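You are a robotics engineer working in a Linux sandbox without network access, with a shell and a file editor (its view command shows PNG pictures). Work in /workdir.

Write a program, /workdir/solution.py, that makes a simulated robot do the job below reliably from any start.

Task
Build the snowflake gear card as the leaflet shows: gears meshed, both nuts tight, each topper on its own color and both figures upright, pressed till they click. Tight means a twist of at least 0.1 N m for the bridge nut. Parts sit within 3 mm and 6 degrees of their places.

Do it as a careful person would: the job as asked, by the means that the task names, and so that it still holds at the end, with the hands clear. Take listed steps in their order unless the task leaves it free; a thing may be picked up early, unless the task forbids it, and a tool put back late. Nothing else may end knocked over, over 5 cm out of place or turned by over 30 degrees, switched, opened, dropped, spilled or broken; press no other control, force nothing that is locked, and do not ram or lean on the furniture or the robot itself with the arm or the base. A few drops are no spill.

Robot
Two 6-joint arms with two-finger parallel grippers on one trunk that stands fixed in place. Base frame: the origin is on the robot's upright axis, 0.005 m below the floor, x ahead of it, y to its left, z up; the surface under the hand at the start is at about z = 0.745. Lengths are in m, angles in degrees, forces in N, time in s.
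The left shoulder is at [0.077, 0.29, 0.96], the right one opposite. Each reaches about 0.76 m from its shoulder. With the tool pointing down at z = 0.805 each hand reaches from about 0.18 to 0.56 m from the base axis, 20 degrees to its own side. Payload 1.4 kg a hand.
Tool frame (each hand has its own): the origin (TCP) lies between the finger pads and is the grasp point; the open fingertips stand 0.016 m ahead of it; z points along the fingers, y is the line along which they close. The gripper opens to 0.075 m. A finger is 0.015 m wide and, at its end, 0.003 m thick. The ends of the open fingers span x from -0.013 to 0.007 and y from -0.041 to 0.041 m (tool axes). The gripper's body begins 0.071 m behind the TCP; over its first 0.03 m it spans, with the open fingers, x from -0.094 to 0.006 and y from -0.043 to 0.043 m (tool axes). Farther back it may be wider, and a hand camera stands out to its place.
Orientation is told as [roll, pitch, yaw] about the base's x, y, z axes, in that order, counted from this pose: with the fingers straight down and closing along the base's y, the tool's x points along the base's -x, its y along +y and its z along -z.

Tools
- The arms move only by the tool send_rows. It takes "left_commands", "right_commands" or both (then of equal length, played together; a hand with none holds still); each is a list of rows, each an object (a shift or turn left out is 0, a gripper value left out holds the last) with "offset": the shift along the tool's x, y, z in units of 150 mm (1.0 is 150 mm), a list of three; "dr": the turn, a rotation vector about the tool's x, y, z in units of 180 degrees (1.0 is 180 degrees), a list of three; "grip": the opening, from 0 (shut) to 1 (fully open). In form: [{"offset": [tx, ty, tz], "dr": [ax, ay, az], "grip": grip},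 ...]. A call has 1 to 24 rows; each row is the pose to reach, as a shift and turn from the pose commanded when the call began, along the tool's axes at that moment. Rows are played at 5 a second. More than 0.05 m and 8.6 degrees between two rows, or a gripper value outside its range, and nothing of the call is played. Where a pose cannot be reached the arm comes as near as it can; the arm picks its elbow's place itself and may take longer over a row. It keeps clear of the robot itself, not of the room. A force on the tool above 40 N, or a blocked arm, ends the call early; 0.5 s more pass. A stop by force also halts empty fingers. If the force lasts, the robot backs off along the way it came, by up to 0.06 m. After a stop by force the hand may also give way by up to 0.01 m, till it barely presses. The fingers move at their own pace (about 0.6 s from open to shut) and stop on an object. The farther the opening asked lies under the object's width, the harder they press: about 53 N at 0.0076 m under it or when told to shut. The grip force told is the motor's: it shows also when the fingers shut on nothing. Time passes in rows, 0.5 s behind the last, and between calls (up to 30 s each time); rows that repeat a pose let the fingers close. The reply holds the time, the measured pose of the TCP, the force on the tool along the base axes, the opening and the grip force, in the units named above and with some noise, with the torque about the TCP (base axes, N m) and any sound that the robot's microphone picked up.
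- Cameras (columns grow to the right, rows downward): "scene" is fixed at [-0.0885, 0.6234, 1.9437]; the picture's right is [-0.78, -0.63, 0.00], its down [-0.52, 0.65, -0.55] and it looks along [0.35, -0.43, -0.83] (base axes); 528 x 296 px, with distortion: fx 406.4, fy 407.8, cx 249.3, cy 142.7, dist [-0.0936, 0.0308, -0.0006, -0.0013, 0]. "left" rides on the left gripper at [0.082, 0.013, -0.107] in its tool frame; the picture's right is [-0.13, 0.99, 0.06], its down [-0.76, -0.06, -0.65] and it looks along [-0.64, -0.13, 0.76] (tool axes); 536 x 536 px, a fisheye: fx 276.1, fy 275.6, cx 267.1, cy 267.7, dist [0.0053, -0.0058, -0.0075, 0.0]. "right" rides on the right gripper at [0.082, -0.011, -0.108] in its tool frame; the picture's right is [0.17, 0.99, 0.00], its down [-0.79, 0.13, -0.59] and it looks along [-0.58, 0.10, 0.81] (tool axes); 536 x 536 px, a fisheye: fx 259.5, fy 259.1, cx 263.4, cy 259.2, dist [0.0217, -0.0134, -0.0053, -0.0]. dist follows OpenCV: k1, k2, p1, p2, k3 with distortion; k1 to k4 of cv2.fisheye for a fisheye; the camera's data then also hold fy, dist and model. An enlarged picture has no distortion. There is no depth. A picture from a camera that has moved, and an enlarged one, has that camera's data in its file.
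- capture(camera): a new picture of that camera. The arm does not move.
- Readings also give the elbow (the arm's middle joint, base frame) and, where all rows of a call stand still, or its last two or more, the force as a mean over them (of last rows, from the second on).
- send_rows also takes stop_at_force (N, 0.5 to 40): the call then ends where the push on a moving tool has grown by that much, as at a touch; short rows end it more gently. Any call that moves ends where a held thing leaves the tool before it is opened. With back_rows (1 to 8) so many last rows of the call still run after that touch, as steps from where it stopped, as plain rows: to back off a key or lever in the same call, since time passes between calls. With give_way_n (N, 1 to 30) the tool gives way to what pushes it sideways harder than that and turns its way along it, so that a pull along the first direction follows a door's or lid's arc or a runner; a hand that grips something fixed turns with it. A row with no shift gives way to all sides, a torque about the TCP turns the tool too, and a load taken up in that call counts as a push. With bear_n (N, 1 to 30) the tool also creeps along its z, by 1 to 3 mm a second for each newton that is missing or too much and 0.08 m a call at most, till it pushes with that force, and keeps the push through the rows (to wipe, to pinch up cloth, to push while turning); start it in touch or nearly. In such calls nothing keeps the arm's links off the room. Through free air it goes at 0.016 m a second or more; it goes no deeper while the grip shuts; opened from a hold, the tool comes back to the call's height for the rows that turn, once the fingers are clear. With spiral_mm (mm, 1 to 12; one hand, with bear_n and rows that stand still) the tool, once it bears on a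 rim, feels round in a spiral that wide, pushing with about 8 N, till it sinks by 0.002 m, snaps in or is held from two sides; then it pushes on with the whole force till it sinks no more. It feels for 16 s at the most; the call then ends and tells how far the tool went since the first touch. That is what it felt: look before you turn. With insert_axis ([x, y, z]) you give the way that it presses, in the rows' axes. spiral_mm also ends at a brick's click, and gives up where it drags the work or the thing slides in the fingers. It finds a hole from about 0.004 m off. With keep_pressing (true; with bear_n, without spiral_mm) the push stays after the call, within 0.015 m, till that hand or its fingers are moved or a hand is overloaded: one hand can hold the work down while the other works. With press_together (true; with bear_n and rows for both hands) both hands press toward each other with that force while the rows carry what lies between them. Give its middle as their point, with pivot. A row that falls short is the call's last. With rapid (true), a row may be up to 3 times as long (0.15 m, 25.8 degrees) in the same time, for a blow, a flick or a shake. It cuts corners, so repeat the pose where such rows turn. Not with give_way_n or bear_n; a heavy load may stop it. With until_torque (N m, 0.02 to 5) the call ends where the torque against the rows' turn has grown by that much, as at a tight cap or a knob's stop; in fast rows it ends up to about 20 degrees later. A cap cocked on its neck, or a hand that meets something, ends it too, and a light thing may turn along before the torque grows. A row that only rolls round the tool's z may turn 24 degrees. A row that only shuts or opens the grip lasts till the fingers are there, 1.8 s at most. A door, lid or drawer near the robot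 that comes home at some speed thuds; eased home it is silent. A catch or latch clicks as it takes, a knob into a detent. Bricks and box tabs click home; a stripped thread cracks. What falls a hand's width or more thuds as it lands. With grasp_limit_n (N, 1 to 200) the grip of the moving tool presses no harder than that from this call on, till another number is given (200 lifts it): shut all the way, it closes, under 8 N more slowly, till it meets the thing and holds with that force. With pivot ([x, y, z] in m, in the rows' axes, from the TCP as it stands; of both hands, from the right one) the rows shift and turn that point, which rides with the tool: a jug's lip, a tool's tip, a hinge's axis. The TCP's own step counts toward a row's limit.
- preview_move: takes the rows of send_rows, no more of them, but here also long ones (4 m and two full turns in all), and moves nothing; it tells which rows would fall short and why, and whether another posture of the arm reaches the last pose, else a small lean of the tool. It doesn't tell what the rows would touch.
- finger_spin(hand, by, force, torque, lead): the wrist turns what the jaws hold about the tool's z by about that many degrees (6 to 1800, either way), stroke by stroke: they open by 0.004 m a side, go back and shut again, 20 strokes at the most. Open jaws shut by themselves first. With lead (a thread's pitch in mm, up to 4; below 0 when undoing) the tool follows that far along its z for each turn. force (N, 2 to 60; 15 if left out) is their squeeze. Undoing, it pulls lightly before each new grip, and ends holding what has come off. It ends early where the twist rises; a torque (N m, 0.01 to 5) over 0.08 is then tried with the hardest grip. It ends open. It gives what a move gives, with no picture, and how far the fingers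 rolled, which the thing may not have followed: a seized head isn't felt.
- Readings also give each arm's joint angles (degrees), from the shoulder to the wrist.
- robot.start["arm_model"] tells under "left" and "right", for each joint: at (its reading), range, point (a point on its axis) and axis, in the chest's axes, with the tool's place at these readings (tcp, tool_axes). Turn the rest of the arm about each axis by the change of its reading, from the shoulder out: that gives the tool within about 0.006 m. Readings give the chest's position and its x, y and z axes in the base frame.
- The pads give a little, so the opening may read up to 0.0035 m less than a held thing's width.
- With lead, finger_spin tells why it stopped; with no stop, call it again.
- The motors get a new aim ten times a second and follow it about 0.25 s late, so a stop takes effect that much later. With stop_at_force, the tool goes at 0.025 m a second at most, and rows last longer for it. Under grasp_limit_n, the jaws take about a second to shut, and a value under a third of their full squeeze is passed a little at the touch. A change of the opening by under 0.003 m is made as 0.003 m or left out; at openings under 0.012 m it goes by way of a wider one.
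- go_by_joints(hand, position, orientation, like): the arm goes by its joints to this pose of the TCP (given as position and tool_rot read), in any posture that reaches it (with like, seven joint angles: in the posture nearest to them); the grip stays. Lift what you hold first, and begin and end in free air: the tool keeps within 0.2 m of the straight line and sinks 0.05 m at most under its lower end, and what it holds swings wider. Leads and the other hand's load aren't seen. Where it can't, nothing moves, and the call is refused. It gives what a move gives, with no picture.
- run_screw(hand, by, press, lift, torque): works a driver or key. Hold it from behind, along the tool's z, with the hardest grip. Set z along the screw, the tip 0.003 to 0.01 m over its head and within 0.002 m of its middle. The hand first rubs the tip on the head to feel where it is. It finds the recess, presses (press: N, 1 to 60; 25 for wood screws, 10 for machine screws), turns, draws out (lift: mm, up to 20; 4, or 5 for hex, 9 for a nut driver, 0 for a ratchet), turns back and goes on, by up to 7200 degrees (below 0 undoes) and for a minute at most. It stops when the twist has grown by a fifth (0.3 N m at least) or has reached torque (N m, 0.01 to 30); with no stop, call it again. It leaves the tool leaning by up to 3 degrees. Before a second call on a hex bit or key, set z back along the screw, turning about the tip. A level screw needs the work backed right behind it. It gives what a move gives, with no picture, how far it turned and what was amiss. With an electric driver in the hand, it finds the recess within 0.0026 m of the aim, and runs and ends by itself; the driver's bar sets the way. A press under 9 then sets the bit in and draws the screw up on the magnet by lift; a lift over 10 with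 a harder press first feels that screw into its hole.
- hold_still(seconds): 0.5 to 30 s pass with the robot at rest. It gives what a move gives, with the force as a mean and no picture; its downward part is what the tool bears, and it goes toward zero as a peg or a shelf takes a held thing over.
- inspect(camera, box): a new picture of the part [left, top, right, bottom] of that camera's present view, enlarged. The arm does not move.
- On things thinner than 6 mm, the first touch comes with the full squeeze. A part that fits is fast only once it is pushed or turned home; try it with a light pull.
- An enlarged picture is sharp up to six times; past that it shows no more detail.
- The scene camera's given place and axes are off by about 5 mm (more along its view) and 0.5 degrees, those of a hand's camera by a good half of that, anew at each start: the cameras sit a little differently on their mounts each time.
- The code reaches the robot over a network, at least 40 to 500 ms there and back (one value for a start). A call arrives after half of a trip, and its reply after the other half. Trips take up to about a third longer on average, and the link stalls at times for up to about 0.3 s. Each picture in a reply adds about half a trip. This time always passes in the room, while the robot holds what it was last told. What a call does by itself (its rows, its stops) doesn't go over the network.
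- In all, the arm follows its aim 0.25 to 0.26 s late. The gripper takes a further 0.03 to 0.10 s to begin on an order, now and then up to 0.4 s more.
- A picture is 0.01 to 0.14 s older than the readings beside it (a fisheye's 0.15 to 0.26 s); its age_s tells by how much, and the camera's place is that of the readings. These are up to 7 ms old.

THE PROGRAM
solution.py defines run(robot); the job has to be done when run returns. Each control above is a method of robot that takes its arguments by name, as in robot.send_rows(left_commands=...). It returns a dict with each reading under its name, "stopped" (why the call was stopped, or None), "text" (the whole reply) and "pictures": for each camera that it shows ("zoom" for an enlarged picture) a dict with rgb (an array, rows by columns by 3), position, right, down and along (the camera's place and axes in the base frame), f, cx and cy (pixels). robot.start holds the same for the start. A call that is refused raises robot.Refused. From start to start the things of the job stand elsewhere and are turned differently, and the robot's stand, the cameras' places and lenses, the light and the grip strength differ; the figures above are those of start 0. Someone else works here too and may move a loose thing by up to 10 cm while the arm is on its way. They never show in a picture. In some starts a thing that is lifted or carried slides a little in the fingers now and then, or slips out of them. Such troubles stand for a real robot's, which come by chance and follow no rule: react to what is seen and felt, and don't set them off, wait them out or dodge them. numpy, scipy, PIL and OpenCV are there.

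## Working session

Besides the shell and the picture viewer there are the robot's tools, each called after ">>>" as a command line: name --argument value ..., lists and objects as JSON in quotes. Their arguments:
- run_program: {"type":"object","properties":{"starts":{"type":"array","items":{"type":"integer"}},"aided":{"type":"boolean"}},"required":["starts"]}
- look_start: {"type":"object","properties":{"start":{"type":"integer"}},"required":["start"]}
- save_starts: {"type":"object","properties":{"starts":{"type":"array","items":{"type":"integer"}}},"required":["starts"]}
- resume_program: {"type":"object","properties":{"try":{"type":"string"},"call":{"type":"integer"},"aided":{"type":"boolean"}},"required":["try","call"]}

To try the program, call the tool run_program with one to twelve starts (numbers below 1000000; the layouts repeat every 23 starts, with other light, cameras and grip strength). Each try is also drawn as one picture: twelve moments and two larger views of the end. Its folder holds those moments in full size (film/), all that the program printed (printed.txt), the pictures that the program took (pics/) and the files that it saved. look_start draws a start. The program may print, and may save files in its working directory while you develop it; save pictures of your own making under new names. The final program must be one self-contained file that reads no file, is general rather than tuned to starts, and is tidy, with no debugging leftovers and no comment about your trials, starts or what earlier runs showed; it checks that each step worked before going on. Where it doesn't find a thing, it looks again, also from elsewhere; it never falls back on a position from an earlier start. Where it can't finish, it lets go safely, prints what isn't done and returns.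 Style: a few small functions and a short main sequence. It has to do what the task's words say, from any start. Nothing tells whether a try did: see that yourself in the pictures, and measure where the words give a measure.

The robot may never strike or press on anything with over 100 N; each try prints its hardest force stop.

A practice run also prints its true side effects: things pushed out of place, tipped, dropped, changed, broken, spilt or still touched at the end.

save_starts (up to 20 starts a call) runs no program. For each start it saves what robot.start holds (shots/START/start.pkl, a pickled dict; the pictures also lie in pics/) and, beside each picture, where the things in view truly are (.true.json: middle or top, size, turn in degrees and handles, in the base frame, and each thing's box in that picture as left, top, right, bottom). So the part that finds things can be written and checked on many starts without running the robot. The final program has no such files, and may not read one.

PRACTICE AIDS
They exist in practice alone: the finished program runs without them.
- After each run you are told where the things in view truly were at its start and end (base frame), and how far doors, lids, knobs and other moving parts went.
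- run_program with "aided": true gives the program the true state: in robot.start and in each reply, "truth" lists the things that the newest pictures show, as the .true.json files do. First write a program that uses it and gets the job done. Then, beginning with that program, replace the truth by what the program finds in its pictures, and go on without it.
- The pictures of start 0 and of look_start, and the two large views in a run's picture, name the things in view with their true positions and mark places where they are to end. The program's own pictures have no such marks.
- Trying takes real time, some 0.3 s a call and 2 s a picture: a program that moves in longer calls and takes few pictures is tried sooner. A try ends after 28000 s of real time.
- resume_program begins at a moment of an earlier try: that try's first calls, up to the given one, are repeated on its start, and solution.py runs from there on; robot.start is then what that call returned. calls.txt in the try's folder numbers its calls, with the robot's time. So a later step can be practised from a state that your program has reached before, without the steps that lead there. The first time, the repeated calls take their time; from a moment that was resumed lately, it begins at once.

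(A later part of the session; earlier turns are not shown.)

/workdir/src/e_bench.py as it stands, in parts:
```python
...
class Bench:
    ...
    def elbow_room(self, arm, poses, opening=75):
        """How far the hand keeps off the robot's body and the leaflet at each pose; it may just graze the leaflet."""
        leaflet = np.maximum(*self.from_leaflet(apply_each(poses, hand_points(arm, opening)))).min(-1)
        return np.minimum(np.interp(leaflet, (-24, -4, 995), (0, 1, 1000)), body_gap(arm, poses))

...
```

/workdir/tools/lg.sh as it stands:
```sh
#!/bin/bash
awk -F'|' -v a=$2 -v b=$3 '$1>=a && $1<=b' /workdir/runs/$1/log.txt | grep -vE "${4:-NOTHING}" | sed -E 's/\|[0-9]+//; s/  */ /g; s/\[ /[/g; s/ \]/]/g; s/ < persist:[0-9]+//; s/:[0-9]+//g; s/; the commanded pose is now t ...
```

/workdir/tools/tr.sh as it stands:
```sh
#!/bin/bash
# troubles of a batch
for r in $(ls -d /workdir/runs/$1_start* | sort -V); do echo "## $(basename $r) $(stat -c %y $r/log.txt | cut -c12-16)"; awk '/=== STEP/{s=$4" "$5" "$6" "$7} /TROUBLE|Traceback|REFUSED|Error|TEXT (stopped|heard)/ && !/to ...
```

```bash
cd /workdir && sed -i 's/np.interp(leaflet, (-24, -4, 995), (0, 1, 1000))/np.interp(leaflet, (-44, -4, 995), (-1, 1, 1000))/' src/e_bench.py && timeout 550 python tools/mock.py 0.03 119 2>&1 | tail -5; cat solution.py; for r in 117:285:345 121:305:365 125:305:345 126:325:350; do IFS=: read s a b <<< $r; echo "## $s"; tools/lg.sh 041_start$s $a $b "TEXT heard|card 0.9|card 1.0|track 0.9| at |lower" | cut -c1-100; done
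```

```text
The card is built.
119 {'t': 1241.000000000092, 'n': 488, 'h': 7.0, 'tw': 0, 'w': np.float64(41.71635172995476)} ['a held thing left', 'the part is not where it', 'the part is not in the h']
import sys; sys.path.insert(0,'/workdir/tools')
from dev import *
def run(robot): full(robot)
## 117
285 track 1.00 6 [0.07 0.03 -0.03] [0.06 -0.15 0.] tilt 0.1
285 seen [1.12 -0.42 32.46] [0.08 -0.19 -0.11]
286 ON after 0 False
288 track 0.82 8 [0.06 -0.11 0.19] [-0.06 -0.21 -0.] tilt 0.0
289 FREE True [0.11 0.17 0.53] [0.04 -0.17 0.15]
290 === STEP 8 bridge strip cpu 62
292 WAY strip 22.4 inf
292 PICK strip None 22.4 left lean 45 roll 0 [399.64 -199.98 765.78]
296 track 0.80 8 [0.79 -1.04 -0.41] [0.38 -0.36 -0.06] tilt 2.6
299 track 0.69 8 [-0.01 -0.34 0.25] [-0.18 -0.11 0.03] tilt 2.4
300 gripped 37.8 of 38.8 [0.19 -0.91 1.23]
302 track 0.49 8 [-0.06 0.32 0.24] [-0.22 0.03 -0.05] tilt 2.6
302 seen [172.47 -177.07 21.34] [0.38 2.62 -2.89]
302 carry 5.0
305 track 0.47 8 [-0.15 0.18 0.] [-0.2 0.12 -0.] tilt 1.0
305 seen [0.64 -2.95 34.06] [-0.87 0.79 -0.14]
308 track 0.46 8 [0.06 -0.06 -0.] [0.02 -0.02 0.02] tilt 0.5
308 seen [1.41 1.33 27.89] [0.27 -0.03 -0.03]
309 ON after 0 False
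311 track 0.54 8 [-0.27 0.3 0.18] [-0.43 0.12 -0.05] tilt 0.1
311 FREE False [0.37 0.14 -0.52] [0.28 -0.11 0.03]
312 TROUBLE 0 fit_part the part does not sit right
326 track 0.75 8 [-0.37 0.81 -0.65] [-0.41 0.27 -0.01] tilt 0.1
326 === STEP 9 left nut cpu 71
328 WAY nut 6.2 inf
328 PICK nut None 6.2 right lean 40 roll 0 [561.05 -334.62 758.43]
330 track 0.81 6 [-4.28 -1.32 -0.69] [-0.19 0.38 0.] tilt 0.5
333 track 0.85 6 [0.35 0.59 1.05] [0.02 -0.12 0.] tilt 0.4
335 track 0.85 6 [-0.69 -0.11 -0.35] [-0.04 0.13 0.] tilt 0.5
338 track 0.86 6 [-0.05 -0.05 0.03] [0.01 0.07 0.] tilt 0.5
341 track 0.87 6 [0.03 -0.49 -0.22] [-0.04 -0.04 0.] tilt 0.5
343 gripped 20.4 of 22.2 [-0.13 1.72 1.36]
345 seen [433.29 -30.26 9.49] [1.04 -0.27 86.3]
345 carry 1.3
## 121
305 track 0.87 8 [0.05 0.02 -0.01] [-0.03 0.02 -93.25] tilt 0.5
305 seen [-0.19 -1.06 15.88] [-0.18 0.49 0.07]
306 ON after 1 False
308 track 0.75 6 [0.26 -0.2 -0.53] [0.24 0.15 0.] tilt 0.1
309 FREE True [0.49 -0.11 0.25] [-0.23 -0.1 0.]
310 === STEP 8 bridge strip cpu 58
315 WAY strip 19.5 inf
315 PICK strip None 19.5 left lean 40 roll 0 [399.33 10.34 765.82]
317 track 0.79 8 [-0.03 -0.23 -0.99] [0.52 0.02 0.14] tilt 0.5
320 track 0.68 8 [0.12 -0.69 0.74] [-0.38 -0.16 -0.01] tilt 0.3
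321 gripped 44.3 of 45.1 [-0.13 0.55 -2.03]
323 track 0.55 8 [-0.07 -0.03 0.21] [-0.09 -0.05 -0.02] tilt 0.3
323 seen [-0.86 -167.81 21.78] [0.53 -0.14 7.24]
323 carry 13.3
326 track 0.56 8 [-0.03 0.53 -0.02] [-0.18 0.19 -0.] tilt 1.1
326 seen [-0.75 -2.99 33.71] [-0.95 0.79 0.1]
329 track 0.57 8 [-0.02 0.01 -0.08] [-0.25 0.01 -0.02] tilt 0.4
329 seen [0.99 1.69 24.85] [0.18 0.05 0.1]
330 ON after 0 False
332 track 0.53 8 [0.45 -0.43 0.4] [-0.03 -0.11 -0.07] tilt 0.3
332 FREE False [0.14 0.2 0.15] [0.13 0.13 0.1]
333 TROUBLE 0 fit_part the part does not sit right
345 track 0.84 8 [-0.08 -0.12 0.54] [-0.49 -0.14 -0.07] tilt 0.1
345 === STEP 9 left nut cpu 67
349 track 0.75 14 [3.81 0.85 0.48] [-3.45 -7.6 1.5] tilt 9.6 nut 0.75 face 0.45 rim 0.19
349 WAY nut 3.5 inf
349 PICK nut None 3.5 left lean 25 roll 0 [344.52 -191.06 752.63]
353 track 0.78 10 [-0.03 -5.49 2.29] [-0.36 0.22 -0.84] tilt 9.4 nut 0.78 face 0.31 rim 0.00
356 track 0.78 13 [-0.18 0.06 0.05] [-0.11 0.03 1.18] tilt 9.4 nut 0.78 face 0.39 rim 0.24
359 track 0.75 6 [-0.12 0.65 0.35] [0.18 0.02 0.] tilt 9.4
361 track 0.76 6 [0.27 0.06 -0.31] [0.04 0.01 0.] tilt 9.4
362 gripped 24.0 of 25.8 [-0.29 0.78 -1.15]
364 track 0.87 6 [0.72 -1.13 -0.13] [-0.42 0.04 0.] tilt 9.1
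364 seen [337.16 -236.51 2.73] [7.03 -7.11 86.01]
364 carry 1.1
## 125
305 track 0.86 7 [-9.62 4.04 -4.37] [13.65 -3.74 -5.67] tilt 6.1
305 WAY strip 33.2 33.5
305 PICK strip None 33.2 right lean -15 roll 0 [315.83 -58.75 748.65]
321 gripped 40.0 of 40.9 [0.02 -0.01 5.24]
323 seen [22.33 -256.06 10.74] [1.68 -9.71 170.53]
323 carry inf
323 TROUBLE 0 carry < fetch < fit_part the part's place is out of reach
324 carry 0.4
327 seen [-0.19 0.43 23.34] [-0.65 -0.64 0.38]
342 WAY strip 25.0 inf
342 PICK strip None 25.0 left lean 40 roll 0 [398.98 -267.16 750.75]
## 126
325 track 0.78 6 [-0.03 -0.03 0.05] [0.01 0.01 -0.] tilt 0.6
325 seen [0.59 0.33 46.17] [-0.18 0.72 -0.39]
328 track 0.87 6 [0.02 -0.04 0.05] [0.07 -0.09 0.] tilt 0.0
328 seen [-0.13 0.09 32.72] [0.12 0.25 -0.29]
333 seen [-0.89 0.23 21.26] [-0.45 0.1 -0.09]
334 ON after 1 False
336 track 0.75 6 [0.15 0.31 -0.53] [0.24 0.16 0.] tilt 0.0
337 FREE True [-0.25 0.5 0.2] [-0.11 0.27 0.13]
338 === STEP 8 bridge strip cpu 66
340 WAY strip inf 64.4
340 PICK strip None 52.5 right lean -20 roll 0 [219.63 -36.83 766.47]
342 track 0.87 8 [-1.25 -0.51 1.89] [0.31 0.07 0.01] tilt 0.1
343 TEXT right hand out of reach, approached as far as the arm can: row 1 (row 1: the arm would meet
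345 TROUBLE 0 play < follow < glide < straddle < take < relay < clear_the_way < fit_part out of reac
```

>>> run_program --starts '[142,128,129,130,131,132,133,134,135,136,137,138]'

```text
start 142: the program ran to its end; ended at 1620 s after 944 calls; force stops 0; side effects: none; picture: runs/042_start142/film.png
truly, at the start (base frame, m): red gear middle [0.311, 0.322, 0.759], turned 178.0 degrees; green gear middle [0.368, 0.354, 0.757], turned -163.0 degrees; yellow gear middle [0.486, 0.318, 0.759], turned 68.0 degrees; blue gear middle [0.566, 0.219, 0.759], turned 59.0 degrees; pink gear middle [0.724, 0.319, 0.753], turned 169.0 degrees; teal gear middle [0.438, 0.342, 0.758], turned 175.0 degrees; steel spacer middle [0.446, 0.247, 0.753], turned -89.0 degrees; steel spacer middle [0.37, -0.367, 0.747], turned -122.0 degrees; white bridge strip middle [0.343, -0.003, 0.759], turned 71.0 degrees; red snowflake topper middle [0.451, -0.274, 0.758], turned 42.0 degrees; green snowflake topper middle [0.378, -0.281, 0.753], turned 11.0 degrees; yellow snowflake topper middle [0.684, -0.226, 0.747], turned 178.0 degrees; blue snowflake topper middle [0.587, -0.304, 0.753], turned -74.0 degrees; pink snowflake topper middle [0.595, -0.222, 0.753], turned 89.0 degrees; teal snowflake topper middle [0.536, -0.314, 0.753], turned -139.0 degrees; bridge nut middle [0.471, -0.186, 0.753], turned -30.0 degrees
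truly, at the end (base frame, m): red gear middle [0.545, 0.08, 0.765], turned -125.0 degrees; green gear middle [0.528, 0.047, 0.765], turned 100.0 degrees; yellow gear middle [0.543, 0.011, 0.765], turned 9.0 degrees; blue gear middle [0.525, -0.025, 0.765], turned 30.0 degrees; pink gear middle [0.54, -0.064, 0.765], turned 128.0 degrees; teal gear middle [0.522, -0.097, 0.765], turned 76.0 degrees; steel spacer middle [0.539, 0.121, 0.759], turned -75.0 degrees; white bridge strip middle [0.534, -0.009, 0.767], turned -92.0 degrees; red snowflake topper middle [0.545, 0.08, 0.785], turned 83.0 degrees; green snowflake topper middle [0.528, 0.047, 0.779], turned 3.0 degrees; yellow snowflake topper middle [0.543, 0.011, 0.779], turned -147.0 degrees; blue snowflake topper middle [0.525, -0.025, 0.779], turned -47.0 degrees; pink snowflake topper middle [0.54, -0.064, 0.779], turned 98.0 degrees; teal snowflake topper middle [0.522, -0.097, 0.779], turned -102.0 degrees; bridge nut middle [0.539, 0.121, 0.775], turned -55.0 degrees; bridge nut middle [0.529, -0.14, 0.775], turned -13.0 degrees
The card is built.

start 128: the program ran to its end; ended at 1362 s after 830 calls; force stops 0; side effects: none; picture: runs/042_start128/film.png
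truly, at the start (base frame, m): red gear middle [0.487, 0.348, 0.745], turned 170.0 degrees; green gear middle [0.349, 0.311, 0.751], turned -67.0 degrees; yellow gear middle [0.496, 0.257, 0.751], turned 177.0 degrees; blue gear middle [0.601, 0.273, 0.751], turned 103.0 degrees; pink gear middle [0.266, 0.231, 0.751], turned 120.0 degrees; teal gear middle [0.47, 0.175, 0.751], turned -175.0 degrees; steel spacer middle [0.398, 0.298, 0.744], turned 11.0 degrees; steel spacer middle [0.287, -0.22, 0.744], turned -141.0 degrees; white bridge strip middle [0.331, -0.054, 0.75], turned -85.0 degrees; red snowflake topper middle [0.274, -0.326, 0.75], turned 16.0 degrees; green snowflake topper middle [0.56, -0.34, 0.744], turned -10.0 degrees; yellow snowflake topper middle [0.507, -0.341, 0.744], turned 62.0 degrees; blue snowflake topper middle [0.555, -0.252, 0.744], turned 156.0 degrees; pink snowflake topper middle [0.577, -0.137, 0.744], turned 46.0 degrees; teal snowflake topper middle [0.371, -0.311, 0.744], turned -145.0 degrees; bridge nut middle [0.385, -0.381, 0.738], turned 121.0 degrees
truly, at the end (base frame, m): red gear middle [0.509, 0.071, 0.757], turned 140.0 degrees; green gear middle [0.493, 0.035, 0.757], turned -47.0 degrees; yellow gear middle [0.51, 0.0, 0.757], turned 136.0 degrees; blue gear middle [0.493, -0.039, 0.757], turned 48.0 degrees; pink gear middle [0.511, -0.078, 0.757], turned 53.0 degrees; teal gear middle [0.494, -0.114, 0.757], turned 150.0 degrees; white bridge strip middle [0.501, -0.022, 0.759], turned -90.0 degrees; red snowflake topper middle [0.51, 0.071, 0.777], turned 130.0 degrees; green snowflake topper middle [0.493, 0.036, 0.771], turned 45.0 degrees; yellow snowflake topper middle [0.51, 0.0, 0.771], turned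 95.0 degrees; blue snowflake topper middle [0.493, -0.039, 0.771], turned 176.0 degrees; pink snowflake topper middle [0.51, -0.078, 0.771], turned 75.0 degrees; teal snowflake topper middle [0.494, -0.114, 0.771], turned -160.0 degrees; bridge nut middle [0.503, -0.157, 0.768], turned 138.0 degrees; bridge nut middle [0.501, 0.112, 0.768], turned -2.0 degrees; gingerbread figure middle [0.431, 0.067, 0.75], turned -89.0 degrees
The card is built.

start 129: the program ran to its end; ended at 1539 s after 908 calls; force stops 0; side effects: none; picture: runs/042_start129/film.png
truly, at the start (base frame, m): red gear middle [0.389, 0.48, 0.754], turned -20.0 degrees; green gear middle [0.299, 0.45, 0.754], turned 175.0 degrees; yellow gear middle [0.547, 0.288, 0.754], turned 28.0 degrees; blue gear middle [0.465, 0.462, 0.754], turned 73.0 degrees; pink gear middle [0.242, 0.173, 0.754], turned 170.0 degrees; teal gear middle [0.406, 0.387, 0.754], turned -23.0 degrees; steel spacer middle [0.365, 0.077, 0.748], turned -66.0 degrees; steel spacer middle [0.342, 0.182, 0.748], turned 20.0 degrees; white bridge strip middle [0.294, -0.16, 0.744], turned -102.0 degrees; red snowflake topper middle [0.258, 0.063, 0.753], turned 125.0 degrees; green snowflake topper middle [0.535, 0.184, 0.748], turned -38.0 degrees; yellow snowflake topper middle [0.517, -0.058, 0.748], turned -124.0 degrees; blue snowflake topper middle [0.55, -0.174, 0.748], turned -131.0 degrees; pink snowflake topper middle [0.384, -0.205, 0.748], turned 165.0 degrees; teal snowflake topper middle [0.558, 0.037, 0.748], turned -107.0 degrees; bridge nut middle [0.239, 0.097, 0.748], turned -112.0 degrees
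truly, at the end (base frame, m): green gear middle [0.455, 0.192, 0.76], turned 84.0 degrees; yellow gear middle [0.473, 0.16, 0.76], turned -70.0 degrees; blue gear middle [0.46, 0.124, 0.76], turned 35.0 degrees; pink gear middle [0.478, 0.09, 0.76], turned -168.0 degrees; teal gear middle [0.466, 0.057, 0.76], turned -110.0 degrees; steel spacer middle [0.477, 0.018, 0.754], turned -103.0 degrees; white bridge strip middle [0.467, 0.14, 0.762], turned -86.0 degrees; red snowflake topper middle [0.468, 0.225, 0.778], turned -146.0 degrees; green snowflake topper middle [0.455, 0.192, 0.773], turned 24.0 degrees; yellow snowflake topper middle [0.473, 0.16, 0.773], turned -70.0 degrees; blue snowflake topper middle [0.46, 0.124, 0.773], turned -86.0 degrees; pink snowflake topper middle [0.478, 0.09, 0.773], turned 180.0 degrees; teal snowflake topper middle [0.466, 0.057, 0.773], turned -126.0 degrees; bridge nut middle [0.458, 0.262, 0.769], turned -110.0 degrees; bridge nut middle [0.476, 0.018, 0.769], turned -96.0 degrees; gingerbread figure middle [0.397, 0.216, 0.753], turned -85.0 degrees
The card is built.

start 130: the program ran to its end; ended at 1544 s after 904 calls; force stops 0; side effects: none; picture: runs/042_start130/film.png
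truly, at the start (base frame, m): red gear middle [0.452, 0.228, 0.765], turned -159.0 degrees; green gear middle [0.476, 0.263, 0.765], turned -39.0 degrees; yellow gear middle [0.564, 0.311, 0.759], turned 13.0 degrees; blue gear middle [0.649, 0.207, 0.765], turned 38.0 degrees; pink gear middle [0.643, 0.005, 0.765], turned -147.0 degrees; teal gear middle [0.398, 0.194, 0.765], turned 65.0 degrees; steel spacer middle [0.628, 0.308, 0.753], turned 125.0 degrees; steel spacer middle [0.354, -0.273, 0.759], turned -102.0 degrees; white bridge strip middle [0.384, 0.005, 0.762], turned 83.0 degrees; red snowflake topper middle [0.36, -0.207, 0.764], turned 173.0 degrees; green snowflake topper middle [0.621, -0.146, 0.758], turned -120.0 degrees; yellow snowflake topper middle [0.612, -0.275, 0.758], turned -132.0 degrees; blue snowflake topper middle [0.344, -0.357, 0.758], turned -109.0 degrees; pink snowflake topper middle [0.633, -0.063, 0.758], turned -48.0 degrees; teal snowflake topper middle [0.556, -0.357, 0.758], turned 86.0 degrees; bridge nut middle [0.475, -0.312, 0.759], turned 11.0 degrees
truly, at the end (base frame, m): red gear middle [0.568, 0.031, 0.771], turned -160.0 degrees; green gear middle [0.55, 0.0, 0.771], turned -51.0 degrees; yellow gear middle [0.564, -0.035, 0.771], turned -19.0 degrees; blue gear middle [0.546, -0.069, 0.771], turned 6.0 degrees; pink gear middle [0.559, -0.107, 0.771], turned -177.0 degrees; teal gear middle [0.541, -0.138, 0.771], turned 26.0 degrees; white bridge strip middle [0.555, -0.054, 0.772], turned -94.0 degrees; red snowflake topper middle [0.569, 0.031, 0.789], turned 171.0 degrees; green snowflake topper middle [0.55, 0.0, 0.783], turned -79.0 degrees; yellow snowflake topper middle [0.564, -0.035, 0.783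], turned -89.0 degrees; blue snowflake topper middle [0.546, -0.069, 0.783], turned -39.0 degrees; pink snowflake topper middle [0.559, -0.107, 0.783], turned -49.0 degrees; teal snowflake topper middle [0.541, -0.138, 0.783], turned 106.0 degrees; bridge nut middle [0.546, -0.179, 0.78], turned -36.0 degrees; bridge nut middle [0.563, 0.07, 0.78], turned -63.0 degrees; gingerbread figure middle [0.495, 0.033, 0.764], turned -94.0 degrees
The card is built.

start 131: the program ran to its end; ended at 1374 s after 852 calls; force stops 0; side effects: none; picture: runs/042_start131/film.png
truly, at the start (base frame, m): red gear middle [0.313, 0.264, 0.746], turned 25.0 degrees; green gear middle [0.416, 0.19, 0.749], turned -41.0 degrees; yellow gear middle [0.526, 0.337, 0.743], turned 19.0 degrees; blue gear middle [0.664, 0.312, 0.746], turned 17.0 degrees; pink gear middle [0.606, 0.15, 0.749], turned 68.0 degrees; teal gear middle [0.425, 0.258, 0.749], turned -29.0 degrees; steel spacer middle [0.349, 0.295, 0.743], turned -1.0 degrees; steel spacer middle [0.514, -0.237, 0.743], turned 78.0 degrees; white bridge strip middle [0.387, -0.031, 0.748], turned 91.0 degrees; red snowflake topper middle [0.338, -0.245, 0.748], turned -16.0 degrees; green snowflake topper middle [0.573, -0.338, 0.742], turned -103.0 degrees; yellow snowflake topper middle [0.623, -0.167, 0.742], turned 42.0 degrees; blue snowflake topper middle [0.655, -0.331, 0.742], turned 97.0 degrees; pink snowflake topper middle [0.328, -0.207, 0.737], turned 75.0 degrees; teal snowflake topper middle [0.718, -0.268, 0.737], turned 87.0 degrees; bridge nut middle [0.434, 0.012, 0.743], turned 178.0 degrees
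truly, at the end (base frame, m): red gear middle [0.557, 0.049, 0.754], turned -91.0 degrees; green gear middle [0.541, 0.019, 0.754], turned -48.0 degrees; yellow gear middle [0.556, -0.014, 0.754], turned -44.0 degrees; blue gear middle [0.541, -0.047, 0.754], turned -31.0 degrees; pink gear middle [0.556, -0.082, 0.754], turned 48.0 degrees; teal gear middle [0.541, -0.113, 0.754], turned -67.0 degrees; white bridge strip middle [0.549, -0.032, 0.756], turned -90.0 degrees; red snowflake topper middle [0.557, 0.05, 0.772], turned -41.0 degrees; green snowflake topper middle [0.541, 0.019, 0.766], turned -26.0 degrees; yellow snowflake topper middle [0.556, -0.014, 0.766], turned 79.0 degrees; blue snowflake topper middle [0.541, -0.047, 0.766], turned 120.0 degrees; pink snowflake topper middle [0.556, -0.082, 0.766], turned 30.0 degrees; teal snowflake topper middle [0.54, -0.113, 0.766], turned 115.0 degrees; bridge nut middle [0.549, 0.086, 0.763], turned -148.0 degrees; bridge nut middle [0.548, -0.152, 0.763], turned -24.0 degrees; gingerbread figure middle [0.487, 0.047, 0.748], turned -90.0 degrees
The card is built.

start 132: the program ran to its end; ended at 1582 s after 916 calls; force stops 0; side effects: none; picture: runs/042_start132/film.png
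truly, at the start (base frame, m): red gear middle [0.619, 0.291, 0.752], turned 162.0 degrees; green gear middle [0.609, 0.063, 0.752], turned 6.0 degrees; yellow gear middle [0.341, 0.208, 0.752], turned 161.0 degrees; blue gear middle [0.475, 0.125, 0.752], turned 174.0 degrees; pink gear middle [0.588, 0.225, 0.752], turned -77.0 degrees; teal gear middle [0.343, 0.1, 0.752], turned -33.0 degrees; steel spacer middle [0.274, -0.037, 0.74], turned 106.0 degrees; steel spacer middle [0.475, -0.406, 0.746], turned -119.0 degrees; white bridge strip middle [0.322, -0.324, 0.748], turned -100.0 degrees; red snowflake topper middle [0.331, -0.052, 0.751], turned 152.0 degrees; green snowflake topper middle [0.497, -0.319, 0.746], turned 49.0 degrees; yellow snowflake topper middle [0.635, -0.385, 0.74], turned -6.0 degrees; blue snowflake topper middle [0.418, -0.389, 0.746], turned 7.0 degrees; pink snowflake topper middle [0.542, -0.308, 0.746], turned 130.0 degrees; teal snowflake topper middle [0.593, -0.288, 0.746], turned 2.0 degrees; bridge nut middle [0.402, 0.026, 0.746], turned 137.0 degrees
truly, at the end (base frame, m): green gear middle [0.514, -0.003, 0.758], turned -8.0 degrees; yellow gear middle [0.529, -0.038, 0.758], turned 162.0 degrees; blue gear middle [0.511, -0.073, 0.758], turned 147.0 degrees; pink gear middle [0.525, -0.111, 0.758], turned -120.0 degrees; teal gear middle [0.508, -0.143, 0.758], turned -68.0 degrees; white bridge strip middle [0.52, -0.057, 0.76], turned -92.0 degrees; red snowflake topper middle [0.532, 0.03, 0.777], turned 127.0 degrees; green snowflake topper middle [0.514, -0.003, 0.771], turned 102.0 degrees; yellow snowflake topper middle [0.529, -0.038, 0.771], turned 32.0 degrees; blue snowflake topper middle [0.511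, -0.073, 0.771], turned 52.0 degrees; pink snowflake topper middle [0.525, -0.111, 0.771], turned 147.0 degrees; teal snowflake topper middle [0.507, -0.143, 0.771], turned 22.0 degrees; bridge nut middle [0.526, 0.069, 0.768], turned -34.0 degrees; bridge nut middle [0.514, -0.184, 0.768], turned 114.0 degrees; gingerbread figure middle [0.458, 0.03, 0.752], turned -92.0 degrees; cocoa mug figure middle [0.45, -0.14, 0.752], turned -93.0 degrees
The card is built.

start 133: the program ran to its end; ended at 1961 s after 941 calls; force stops 0; side effects: none; picture: runs/042_start133/film.png
truly, at the start (base frame, m): red gear middle [0.315, 0.445, 0.757], turned 156.0 degrees; green gear middle [0.39, 0.462, 0.757], turned -93.0 degrees; yellow gear middle [0.48, 0.335, 0.757], turned -38.0 degrees; blue gear middle [0.546, 0.43, 0.757], turned -83.0 degrees; pink gear middle [0.566, 0.252, 0.757], turned 6.0 degrees; teal gear middle [0.273, 0.373, 0.757], turned 52.0 degrees; steel spacer middle [0.396, 0.378, 0.75], turned 110.0 degrees; steel spacer middle [0.261, -0.235, 0.744], turned 4.0 degrees; white bridge strip middle [0.311, 0.083, 0.755], turned -97.0 degrees; red snowflake topper middle [0.282, -0.162, 0.755], turned -120.0 degrees; green snowflake topper middle [0.566, -0.116, 0.75], turned -170.0 degrees; yellow snowflake topper middle [0.58, -0.142, 0.75], turned -68.0 degrees; blue snowflake topper middle [0.492, -0.191, 0.75], turned -137.0 degrees; pink snowflake topper middle [0.39, -0.189, 0.75], turned -138.0 degrees; teal snowflake topper middle [0.574, 0.068, 0.75], turned -160.0 degrees; bridge nut middle [0.257, -0.031, 0.75], turned -145.0 degrees
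truly, at the end (base frame, m): green gear middle [0.476, 0.19, 0.763], turned -153.0 degrees; blue gear middle [0.477, 0.116, 0.763], turned -129.0 degrees; pink gear middle [0.495, 0.076, 0.763], turned 23.0 degrees; teal gear middle [0.479, 0.041, 0.763], turned -66.0 degrees; steel spacer middle [0.488, -0.003, 0.756], turned -41.0 degrees; white bridge strip middle [0.486, 0.132, 0.765], turned -89.0 degrees; yellow snowflake topper middle [0.494, 0.154, 0.777], turned 16.0 degrees; blue snowflake topper middle [0.477, 0.116, 0.777], turned -119.0 degrees; pink snowflake topper middle [0.495, 0.076, 0.777], turned -124.0 degrees; teal snowflake topper middle [0.479, 0.041, 0.777], turned -169.0 degrees; bridge nut middle [0.488, -0.002, 0.773], turned 46.0 degrees; cocoa mug figure middle [0.417, 0.041, 0.756], turned -89.0 degrees; brown project board middle [0.418, 0.133, 0.745], turned -88.0 degrees; snowy back panel middle [0.458, 0.132, 0.762], turned -89.0 degrees
The card is built.

start 134: the program ran to its end; ended at 1562 s after 936 calls; force stops 0; side effects: none; picture: runs/042_start134/film.png
truly, at the start (base frame, m): red gear middle [0.331, -0.012, 0.75], turned -49.0 degrees; green gear middle [0.507, 0.154, 0.75], turned 128.0 degrees; yellow gear middle [0.551, 0.276, 0.75], turned 59.0 degrees; blue gear middle [0.647, 0.261, 0.75], turned 74.0 degrees; pink gear middle [0.642, -0.014, 0.75], turned -39.0 degrees; teal gear middle [0.346, 0.215, 0.75], turned -78.0 degrees; steel spacer middle [0.441, -0.126, 0.744], turned -104.0 degrees; steel spacer middle [0.339, -0.268, 0.744], turned 160.0 degrees; white bridge strip middle [0.395, -0.067, 0.749], turned 85.0 degrees; red snowflake topper middle [0.335,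 0.04, 0.749], turned 114.0 degrees; green snowflake topper middle [0.629, -0.082, 0.744], turned 140.0 degrees; yellow snowflake topper middle [0.643, -0.19, 0.744], turned -107.0 degrees; blue snowflake topper middle [0.54, -0.232, 0.744], turned -93.0 degrees; pink snowflake topper middle [0.625, -0.345, 0.744], turned 145.0 degrees; teal snowflake topper middle [0.612, -0.285, 0.744], turned -74.0 degrees; bridge nut middle [0.442, -0.253, 0.744], turned -18.0 degrees
truly, at the end (base frame, m): red gear middle [0.568, 0.023, 0.756], turned -27.0 degrees; green gear middle [0.551, -0.009, 0.756], turned 120.0 degrees; yellow gear middle [0.566, -0.044, 0.756], turned 13.0 degrees; blue gear middle [0.548, -0.079, 0.756], turned 47.0 degrees; pink gear middle [0.563, -0.116, 0.756], turned -8.0 degrees; teal gear middle [0.546, -0.147, 0.756], turned -117.0 degrees; steel spacer middle [0.552, -0.188, 0.75], turned 107.0 degrees; white bridge strip middle [0.557, -0.063, 0.758], turned -92.0 degrees; red snowflake topper middle [0.568, 0.023, 0.774], turned 78.0 degrees; green snowflake topper middle [0.551, -0.009, 0.769], turned 168.0 degrees; yellow snowflake topper middle [0.566, -0.044, 0.769], turned -92.0 degrees; blue snowflake topper middle [0.548, -0.079, 0.769], turned -82.0 degrees; pink snowflake topper middle [0.563, -0.116, 0.769], turned 173.0 degrees; teal snowflake topper middle [0.546, -0.147, 0.769], turned -57.0 degrees; bridge nut middle [0.561, 0.061, 0.766], turned 48.0 degrees; bridge nut middle [0.552, -0.188, 0.766], turned 139.0 degrees
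The card is built.

start 135: the program ran to its end; ended at 1663 s after 959 calls; force stops 0; side effects: none; picture: runs/042_start135/film.png
truly, at the start (base frame, m): red gear middle [0.289, 0.225, 0.761], turned 83.0 degrees; green gear middle [0.612, 0.357, 0.764], turned 60.0 degrees; yellow gear middle [0.495, 0.447, 0.764], turned -11.0 degrees; blue gear middle [0.428, 0.343, 0.764], turned -100.0 degrees; pink gear middle [0.63, 0.191, 0.764], turned -22.0 degrees; teal gear middle [0.423, 0.43, 0.764], turned -97.0 degrees; steel spacer middle [0.34, 0.346, 0.758], turned -106.0 degrees; steel spacer middle [0.534, -0.184, 0.758], turned 159.0 degrees; white bridge strip middle [0.403, 0.105, 0.763], turned -90.0 degrees; red snowflake topper middle [0.469, -0.197, 0.763], turned -64.0 degrees; green snowflake topper middle [0.574, -0.215, 0.757], turned -12.0 degrees; yellow snowflake topper middle [0.648, -0.113, 0.757], turned -175.0 degrees; blue snowflake topper middle [0.632, -0.053, 0.757], turned 102.0 degrees; pink snowflake topper middle [0.319, 0.035, 0.757], turned -131.0 degrees; teal snowflake topper middle [0.694, -0.207, 0.752], turned 37.0 degrees; bridge nut middle [0.324, -0.201, 0.758], turned -75.0 degrees
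truly, at the end (base frame, m): red gear middle [0.554, 0.207, 0.771], turned 139.0 degrees; green gear middle [0.538, 0.172, 0.771], turned 38.0 degrees; yellow gear middle [0.555, 0.136, 0.771], turned -76.0 degrees; blue gear middle [0.539, 0.099, 0.771], turned 130.0 degrees; pink gear middle [0.556, 0.06, 0.771], turned -61.0 degrees; teal gear middle [0.539, 0.025, 0.771], turned -162.0 degrees; steel spacer middle [0.546, 0.247, 0.764], turned -155.0 degrees; steel spacer middle [0.548, -0.018, 0.764], turned 171.0 degrees; white bridge strip middle [0.547, 0.114, 0.772], turned -90.0 degrees; red snowflake topper middle [0.554, 0.206, 0.79], turned 16.0 degrees; green snowflake topper middle [0.538, 0.172, 0.784], turned 55.0 degrees; yellow snowflake topper middle [0.555, 0.136, 0.784], turned -154.0 degrees; blue snowflake topper middle [0.539, 0.099, 0.784], turned 106.0 degrees; pink snowflake topper middle [0.556, 0.06, 0.784], turned -120.0 degrees; teal snowflake topper middle [0.539, 0.025, 0.784], turned 66.0 degrees; bridge nut middle [0.548, -0.018, 0.781], turned -104.0 degrees
The card is built.

start 136: the program ran to its end; ended at 1529 s after 844 calls; force stops 0; side effects: none; picture: runs/042_start136/film.png
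truly, at the start (base frame, m): red gear middle [0.541, 0.402, 0.756], turned 175.0 degrees; green gear middle [0.524, 0.262, 0.762], turned 87.0 degrees; yellow gear middle [0.619, 0.134, 0.762], turned -158.0 degrees; blue gear middle [0.477, 0.199, 0.762], turned 116.0 degrees; pink gear middle [0.324, 0.22, 0.762], turned 6.0 degrees; teal gear middle [0.319, 0.297, 0.762], turned 38.0 degrees; steel spacer middle [0.304, 0.163, 0.755], turned -37.0 degrees; steel spacer middle [0.431, -0.294, 0.755], turned -179.0 degrees; white bridge strip middle [0.363, 0.0, 0.761], turned 96.0 degrees; red snowflake topper middle [0.375, -0.371, 0.755], turned -33.0 degrees; green snowflake topper middle [0.583, -0.313, 0.755], turned 91.0 degrees; yellow snowflake topper middle [0.584, -0.225, 0.755], turned 172.0 degrees; blue snowflake topper middle [0.498, -0.286, 0.755], turned -174.0 degrees; pink snowflake topper middle [0.624, -0.267, 0.755], turned -126.0 degrees; teal snowflake topper middle [0.611, 0.021, 0.755], turned -97.0 degrees; bridge nut middle [0.418, -0.178, 0.755], turned -176.0 degrees
truly, at the end (base frame, m): green gear middle [0.525, 0.054, 0.768], turned 60.0 degrees; yellow gear middle [0.541, 0.02, 0.768], turned 168.0 degrees; blue gear middle [0.527, -0.015, 0.768], turned 91.0 degrees; teal gear middle [0.53, -0.085, 0.768], turned 55.0 degrees; white bridge strip middle [0.534, 0.0, 0.769], turned -88.0 degrees; red snowflake topper middle [0.539, 0.087, 0.786], turned 42.0 degrees; green snowflake topper middle [0.524, 0.054, 0.781], turned 112.0 degrees; yellow snowflake topper middle [0.541, 0.02, 0.781], turned -157.0 degrees; blue snowflake topper middle [0.527, -0.015, 0.781], turned -152.0 degrees; pink snowflake topper middle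 [0.544, -0.052, 0.781], turned -103.0 degrees; teal snowflake topper middle [0.53, -0.085, 0.781], turned -118.0 degrees; bridge nut middle [0.53, 0.126, 0.777], turned -20.0 degrees; bridge nut middle [0.539, -0.125, 0.777], turned -151.0 degrees; gingerbread figure middle [0.466, 0.082, 0.761], turned -88.0 degrees; cocoa mug figure middle [0.472, -0.086, 0.761], turned -89.0 degrees
The card is built.

start 137: the program ran to its end; ended at 1549 s after 855 calls; force stops 0; side effects: none; picture: runs/042_start137/film.png
truly, at the start (base frame, m): red gear middle [0.389, 0.241, 0.756], turned -144.0 degrees; green gear middle [0.411, 0.138, 0.756], turned -157.0 degrees; yellow gear middle [0.239, 0.127, 0.756], turned -3.0 degrees; blue gear middle [0.633, 0.183, 0.75], turned 91.0 degrees; pink gear middle [0.532, 0.103, 0.756], turned 130.0 degrees; teal gear middle [0.345, 0.124, 0.756], turned 141.0 degrees; steel spacer middle [0.331, 0.167, 0.749], turned -99.0 degrees; steel spacer middle [0.342, -0.391, 0.749], turned -59.0 degrees; white bridge strip middle [0.258, -0.067, 0.755], turned 87.0 degrees; red snowflake topper middle [0.224, -0.271, 0.755], turned -65.0 degrees; green snowflake topper middle [0.425, -0.41, 0.749], turned 101.0 degrees; yellow snowflake topper middle [0.24, -0.352, 0.749], turned -103.0 degrees; blue snowflake topper middle [0.428, -0.35, 0.749], turned 117.0 degrees; pink snowflake topper middle [0.51, -0.179, 0.749], turned 43.0 degrees; teal snowflake topper middle [0.494, -0.244, 0.749], turned -90.0 degrees; bridge nut middle [0.261, -0.293, 0.749], turned 43.0 degrees
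truly, at the end (base frame, m): green gear middle [0.432, -0.021, 0.762], turned -178.0 degrees; yellow gear middle [0.447, -0.057, 0.762], turned 11.0 degrees; blue gear middle [0.427, -0.092, 0.762], turned 45.0 degrees; pink gear middle [0.441, -0.131, 0.762], turned 128.0 degrees; teal gear middle [0.422, -0.164, 0.762], turned 121.0 degrees; white bridge strip middle [0.436, -0.077, 0.764], turned -94.0 degrees; red snowflake topper middle [0.452, 0.012, 0.781], turned -169.0 degrees; green snowflake topper middle [0.433, -0.021, 0.775], turned 166.0 degrees; yellow snowflake topper middle [0.447, -0.057, 0.775], turned -69.0 degrees; blue snowflake topper middle [0.427, -0.092, 0.775], turned 136.0 degrees; pink snowflake topper middle [0.441, -0.131, 0.775], turned -39.0 degrees; teal snowflake topper middle [0.422, -0.164, 0.775], turned -79.0 degrees; bridge nut middle [0.428, -0.206, 0.772], turned -34.0 degrees; bridge nut middle [0.446, 0.053, 0.772], turned -86.0 degrees; gingerbread figure middle [0.376, 0.014, 0.755], turned -94.0 degrees; cocoa mug figure middle [0.363, -0.159, 0.755], turned -94.0 degrees
The card is built.

start 138: the program ran to its end; ended at 1856 s after 942 calls; force stops 0; side effects: none; picture: runs/042_start138/film.png
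truly, at the start (base frame, m): red gear middle [0.393, 0.148, 0.764], turned 86.0 degrees; green gear middle [0.304, 0.402, 0.764], turned 102.0 degrees; yellow gear middle [0.456, 0.251, 0.764], turned 113.0 degrees; blue gear middle [0.593, 0.381, 0.764], turned 57.0 degrees; pink gear middle [0.535, 0.237, 0.764], turned 17.0 degrees; teal gear middle [0.435, 0.361, 0.764], turned -36.0 degrees; steel spacer middle [0.416, 0.417, 0.751], turned -76.0 degrees; steel spacer middle [0.462, -0.218, 0.757], turned -163.0 degrees; white bridge strip middle [0.342, -0.079, 0.761], turned -84.0 degrees; red snowflake topper middle [0.424, -0.196, 0.763], turned -26.0 degrees; green snowflake topper middle [0.6, 0.055, 0.757], turned -173.0 degrees; yellow snowflake topper middle [0.362, 0.095, 0.757], turned -108.0 degrees; blue snowflake topper middle [0.535, -0.215, 0.757], turned 169.0 degrees; pink snowflake topper middle [0.588, -0.033, 0.757], turned 84.0 degrees; teal snowflake topper middle [0.601, -0.239, 0.757], turned -85.0 degrees; bridge nut middle [0.416, -0.253, 0.757], turned -5.0 degrees
truly, at the end (base frame, m): red gear middle [0.529, 0.139, 0.77], turned 101.0 degrees; green gear middle [0.51, 0.105, 0.77], turned 13.0 degrees; yellow gear middle [0.525, 0.068, 0.77], turned 71.0 degrees; blue gear middle [0.506, 0.031, 0.77], turned 6.0 degrees; pink gear middle [0.52, -0.009, 0.77], turned -11.0 degrees; teal gear middle [0.501, -0.043, 0.77], turned -69.0 degrees; steel spacer middle [0.524, 0.181, 0.763], turned -162.0 degrees; steel spacer middle [0.508, -0.087, 0.763], turned -138.0 degrees; white bridge strip middle [0.515, 0.048, 0.772], turned -94.0 degrees; red snowflake topper middle [0.529, 0.139, 0.79], turned -49.0 degrees; green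 snowflake topper middle [0.51, 0.105, 0.784], turned -174.0 degrees; yellow snowflake topper middle [0.525, 0.068, 0.784], turned -89.0 degrees; blue snowflake topper middle [0.506, 0.031, 0.784], turned -168.0 degrees; pink snowflake topper middle [0.52, -0.009, 0.784], turned 96.0 degrees; teal snowflake topper middle [0.501, -0.043, 0.784], turned -43.0 degrees; bridge nut middle [0.524, 0.181, 0.78], turned -78.0 degrees
The card is built.
```

```bash
cd /workdir; rm -rf runs/042*/pics; cp -r src /tmp/src_bak10; tools/tr.sh 042 | cut -c1-160; grep -h "TEXT" runs/042*/log.txt runs/041*/log.txt | sed -E 's/^[0-9]+\|[0-9]+ //; s/[0-9.]+/N/g' | cut -c1-110 | sort | uniq -c | sort -rn | head -20
```

```text
## 042_start128 15:39
[7 right spacer] 286|500 TROUBLE 0 straddle < take < fetch < fit_part the part is not where it was
[7 right spacer] 304|542 TROUBLE 1 examine < clear_the_way < fit_part the part is not where it was
## 042_start129 15:54
## 042_start130 15:47
## 042_start131 15:40
[0 red gear] 112|224 TROUBLE 0 straddle < take < fetch < fit_part < fit_gear the part is not where it was
[0 red gear] 130|263 TROUBLE 1 examine < clear_the_way < fit_part < fit_gear the part is not where it was
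## 042_start132 15:49
## 042_start133 16:03
[11 right nut] 495|1046 TEXT stopped in row 6 (right hand): the held thing left the tool
[11 right nut] 497|1048 TROUBLE 0 play < follow < glide < lift < lift < fetch < fit_part stopped in row 6 (right hand): the held thing left the tool
[11 right nut] 515|1100 TROUBLE 1 examine < clear_the_way < fit_part the part is not where it was
## 042_start134 15:51
## 042_start135 15:52
[3 blue gear] 177|340 TROUBLE 0 straddle < take < fetch < fit_part < fit_gear the part is not where it was
[3 blue gear] 194|379 TROUBLE 1 examine < clear_the_way < fit_part < fit_gear the part is not where it was
## 042_start136 15:49
## 042_start137 15:41
[19 gingerbread man] 738|1302 TROUBLE 0 take < relay < clear_the_way < fit_part the fingers missed the part
[20 mug cpu 141] 795|1427 TROUBLE 0 straddle < take < fetch < fit_part the part is not where it was
[20 mug cpu 141] 812|1467 TROUBLE 1 examine < clear_the_way < fit_part the part is not where it was
## 042_start138 15:54
[9 left nut] 352|727 TEXT stopped in row 7 (left hand): the held thing left the tool
[9 left nut] 354|729 TROUBLE 0 play < follow < swing < swing < travel < carry < fetch < fit_part stopped in row 7 (left hand): the held thing left the tool
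[9 left nut] 371|770 TROUBLE 1 examine < clear_the_way < fit_part the part is not where it was
[18 red topper] 823|1598 TROUBLE 0 examine < clear_the_way < fit_part the part is not where it was
## 042_start142 15:50
[9 left nut] 386|723 TEXT stopped in row 6 (left hand): the held thing left the tool
[9 left nut] 388|725 TROUBLE 0 play < follow < glide < lift < lift < fetch < fit_part stopped in row 6 (left hand): the held thing left the tool
[9 left nut] 410|776 TROUBLE 1 examine < clear_the_way < fit_part the part is not where it was
    184 TEXT heard: snap
     25 TEXT stopped in row N (right hand): the torque grew by the amount asked; the commanded pose is now the measure
     25 TEXT stopped in row N (left hand): the torque grew by the amount asked; the commanded pose is now the measured
      2 TEXT stopped in row N (left hand): the held thing left the tool; the commanded pose is now the measured one
      1 TEXT stopped in row N (right hand): the held thing left the tool; the commanded pose is now the measured one
      1 TEXT right hand out of reach, approached as far as the arm can: row N (row N: the arm would meet the robot's b
```

View /workdir/runs/042_start142/film.png

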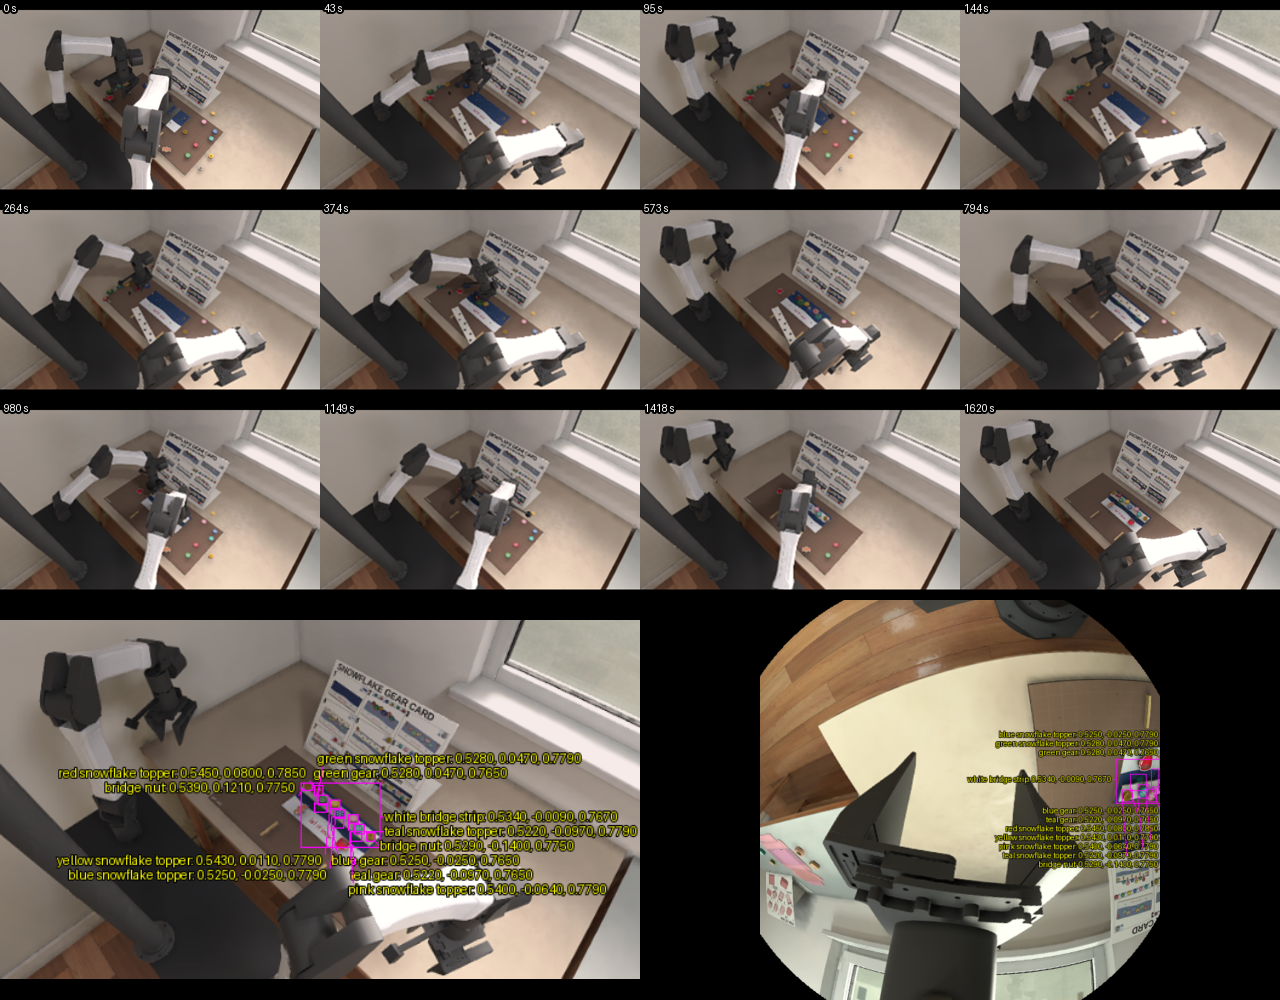

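```bash
cd /workdir && for r in 133:486:545 138:343:380 138:818:830 137:724:775; do IFS=: read s a b <<< $r; echo "## $s"; tools/lg.sh 042_start$s $a $b "TEXT heard|card 0.9|card 1.0|track 0.9| at |lower|seen|carry|WAY" | cut -c1-105; done; cat tools/final.py
```

```text
## 133
486 track 0.75 14 [-3.44 -0.31 3.39] [0.94 13.06 1.07] tilt 1.7 nut 0.75 face 0.36 rim 0.20
486 PICK nut None 1.9 right lean 20 roll 0 [308.66 -99.34 745.04]
488 track 0.75 6 [-0.03 0.54 -0.73] [-1.35 0.73 0.] tilt 0.2
491 track 0.77 6 [-0.24 -0.56 0.86] [-0.09 0.2 0.] tilt 0.1
493 track 0.78 6 [0.48 0.17 -0.33] [0.06 0.01 0.] tilt 0.2
494 gripped 23.8 of 25.4 [-0.48 0.24 -0.29]
495 TEXT stopped in row 6 (right hand): the held thing left the tool
497 TROUBLE 0 play < follow < glide < lift < lift < fetch < fit_part stopped in row 6 (right hand): the h
508 track 0.38 14 [-11.43 -9.85 -6.73] [-7.97 7.57 2.77] tilt 10.7 nut 0.38 face 0.18 rim 0.20
510 track 0.12 10 [2.75 -19.31 -0.11] [0.02 -0.14 -176.63] tilt 0.3 nut 0.12 face 0.00 rim 0.12
513 track 0.13 10 [-18.55 3.82 0.79] [-0.57 0.32 -106.54] tilt 0.4 nut 0.10 face 0.00 rim 0.13
515 TROUBLE 1 examine < clear_the_way < fit_part the part is not where it was
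526 track 0.74 14 [0.9 0.78 1.48] [0.46 -1.13 0.14] tilt 1.5 nut 0.74 face 0.38 rim 0.26
526 PICK nut None 2.8 right lean 20 roll 0 [307.68 -99.3 744.71]
528 track 0.74 20 [-0.54 0.29 -0.63] [-0.15 1.34 0.02] tilt 0.3 nut 0.74 face 0.23 rim 0.37
531 track 0.79 6 [0.36 0.07 0.68] [-0.14 0.33 0.] tilt 0.2
533 track 0.75 6 [-0.32 -0.21 0.3] [-0.11 0.09 0.] tilt 0.3
534 gripped 24.1 of 25.4 [0.72 -0.09 -1.42]
536 track 0.84 6 [0.57 1.38 -0.78] [0.58 -0.4 0.] tilt 0.7
539 track 0.84 6 [-0.37 -0.13 0.22] [-0.2 0.13 0.] tilt 0.7
542 track 0.87 6 [0.48 0.19 -0.29] [0.32 -0.06 0.] tilt 0.5
543 ON after 0 False
545 track 0.76 6 [-1.28 -0.54 0.82] [-0.25 0.11 0.] tilt 0.2
## 138
345 track 0.85 6 [-0.03 -1.61 -0.6] [-0.04 -0.02 -0.] tilt 0.1
348 track 0.80 6 [0. 0.06 0.44] [0.03 -0.05 -0.] tilt 0.1
349 gripped 23.9 of 25.4 [0.16 0.17 -0.43]
351 track 0.86 6 [0.43 -0.46 -0.51] [-0.31 -0.1 -0.] tilt 0.1
352 TEXT stopped in row 7 (left hand): the held thing left the tool
364 track 0.20 8 [20.52 -7.43 -0.26] [-3.23 -0.77 29.5] tilt 2.8 nut 0.12 face 0.00 rim 0.20
366 track 0.16 6 [0.16 -0.35 1.68] [-0.47 -0.09 -0.] tilt 0.0
369 track 0.20 10 [-18.45 11.75 -0.44] [-2.87 4.4 -130.27] tilt 4.5 nut 0.19 face 0.00 rim 0.20
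371 TROUBLE 1 examine < clear_the_way < fit_part the part is not where it was
## 138
818 track 0.05 6 [1.75 -1.22 1.2] [1.13 7.67 -0.92] tilt 0.0
821 track 0.05 6 [-1.09 1.21 0.72] [1.1 7.66 -1.27] tilt 0.0
823 TROUBLE 0 examine < clear_the_way < fit_part the part is not where it was
## 137
724 press 8 True
725 ON after 0 False
727 track 0.76 6 [0.42 0.3 0.03] [0.05 0.09 0.06] tilt 0.7
728 FREE True [0. 0. 0.] [-0. -0. -0.]
729 === STEP 19 gingerbread man cpu 104
732 track 0.89 6 [1.24 0.11 1.42] [-0.3 -1.8 0.03] tilt 0.8
732 PICK gingerbread man None 21.7 right lean -15 roll 0 [199.97 -372.32 745.4]
738 gripped 28.9 of 42.7 [-2.34 0.98 -0.33]
738 TROUBLE 0 take < relay < clear_the_way < fit_part the fingers missed the part
749 track 0.89 8 [-0.9 0.78 -0.6] [0.34 -0.89 29.56] tilt 0.9
749 PICK gingerbread man None 13.5 right lean -20 roll 0 [200.8 -370.88 744.7]
751 track 0.88 6 [1.32 0.42 0.51] [-0.18 0.89 -0.04] tilt 0.1
754 track 0.89 6 [0.3 -0.09 0.25] [-0.01 -0.01 -0.03] tilt 0.1
756 track 0.89 6 [-0.05 -0.15 -0.05] [0. -0. 0.03] tilt 0.1
757 gripped 29.2 of 31.2 [0.68 -0.16 -0.21]
759 track 0.80 8 [0.21 0.36 0.37] [-0.55 -0.79 -0.08] tilt 1.0
761 track 0.88 6 [0.23 0.05 0.23] [-0.18 -0.07 0.15] tilt 0.0
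764 track 0.89 6 [0.28 0.49 -0.27] [-0.07 0.02 -0.01] tilt 0.1
767 track 0.89 6 [-0.21 -1.18 -1.41] [0.03 -0.14 0.01] tilt 0.2
767 PICK gingerbread man None 1.6 right lean 10 roll 0 [358.7 -312.2 743.82]
769 track 0.89 6 [0.05 0.53 0.67] [-0.11 0.1 -0.07] tilt 0.2
772 track 0.89 6 [0.61 0.14 0.01] [0.01 -0.04 0.02] tilt 0.2
773 gripped 29.2 of 31.2 [-1.74 -0.76 -0.33]
775 track 0.88 6 [-1.68 0.88 0.23] [-0.02 0.22 -0.01] tilt 0.2
import sys,re; sys.path.insert(0,'/workdir/tools')
from dev import source
s=''.join(l for l in source().splitlines(True) if not re.match(r'\s*(LOG|SHOW|TRACK)\(',l))
assert not re.search(r'LOG|SHOW\(|TRACK\(|TRACE',s)
compile(s,'x','exec'); open(sys.argv[1] if len(sys.argv)>1 else '/workdir/solution.py','w').write(s); print(s.count('\n'),'lines')
```

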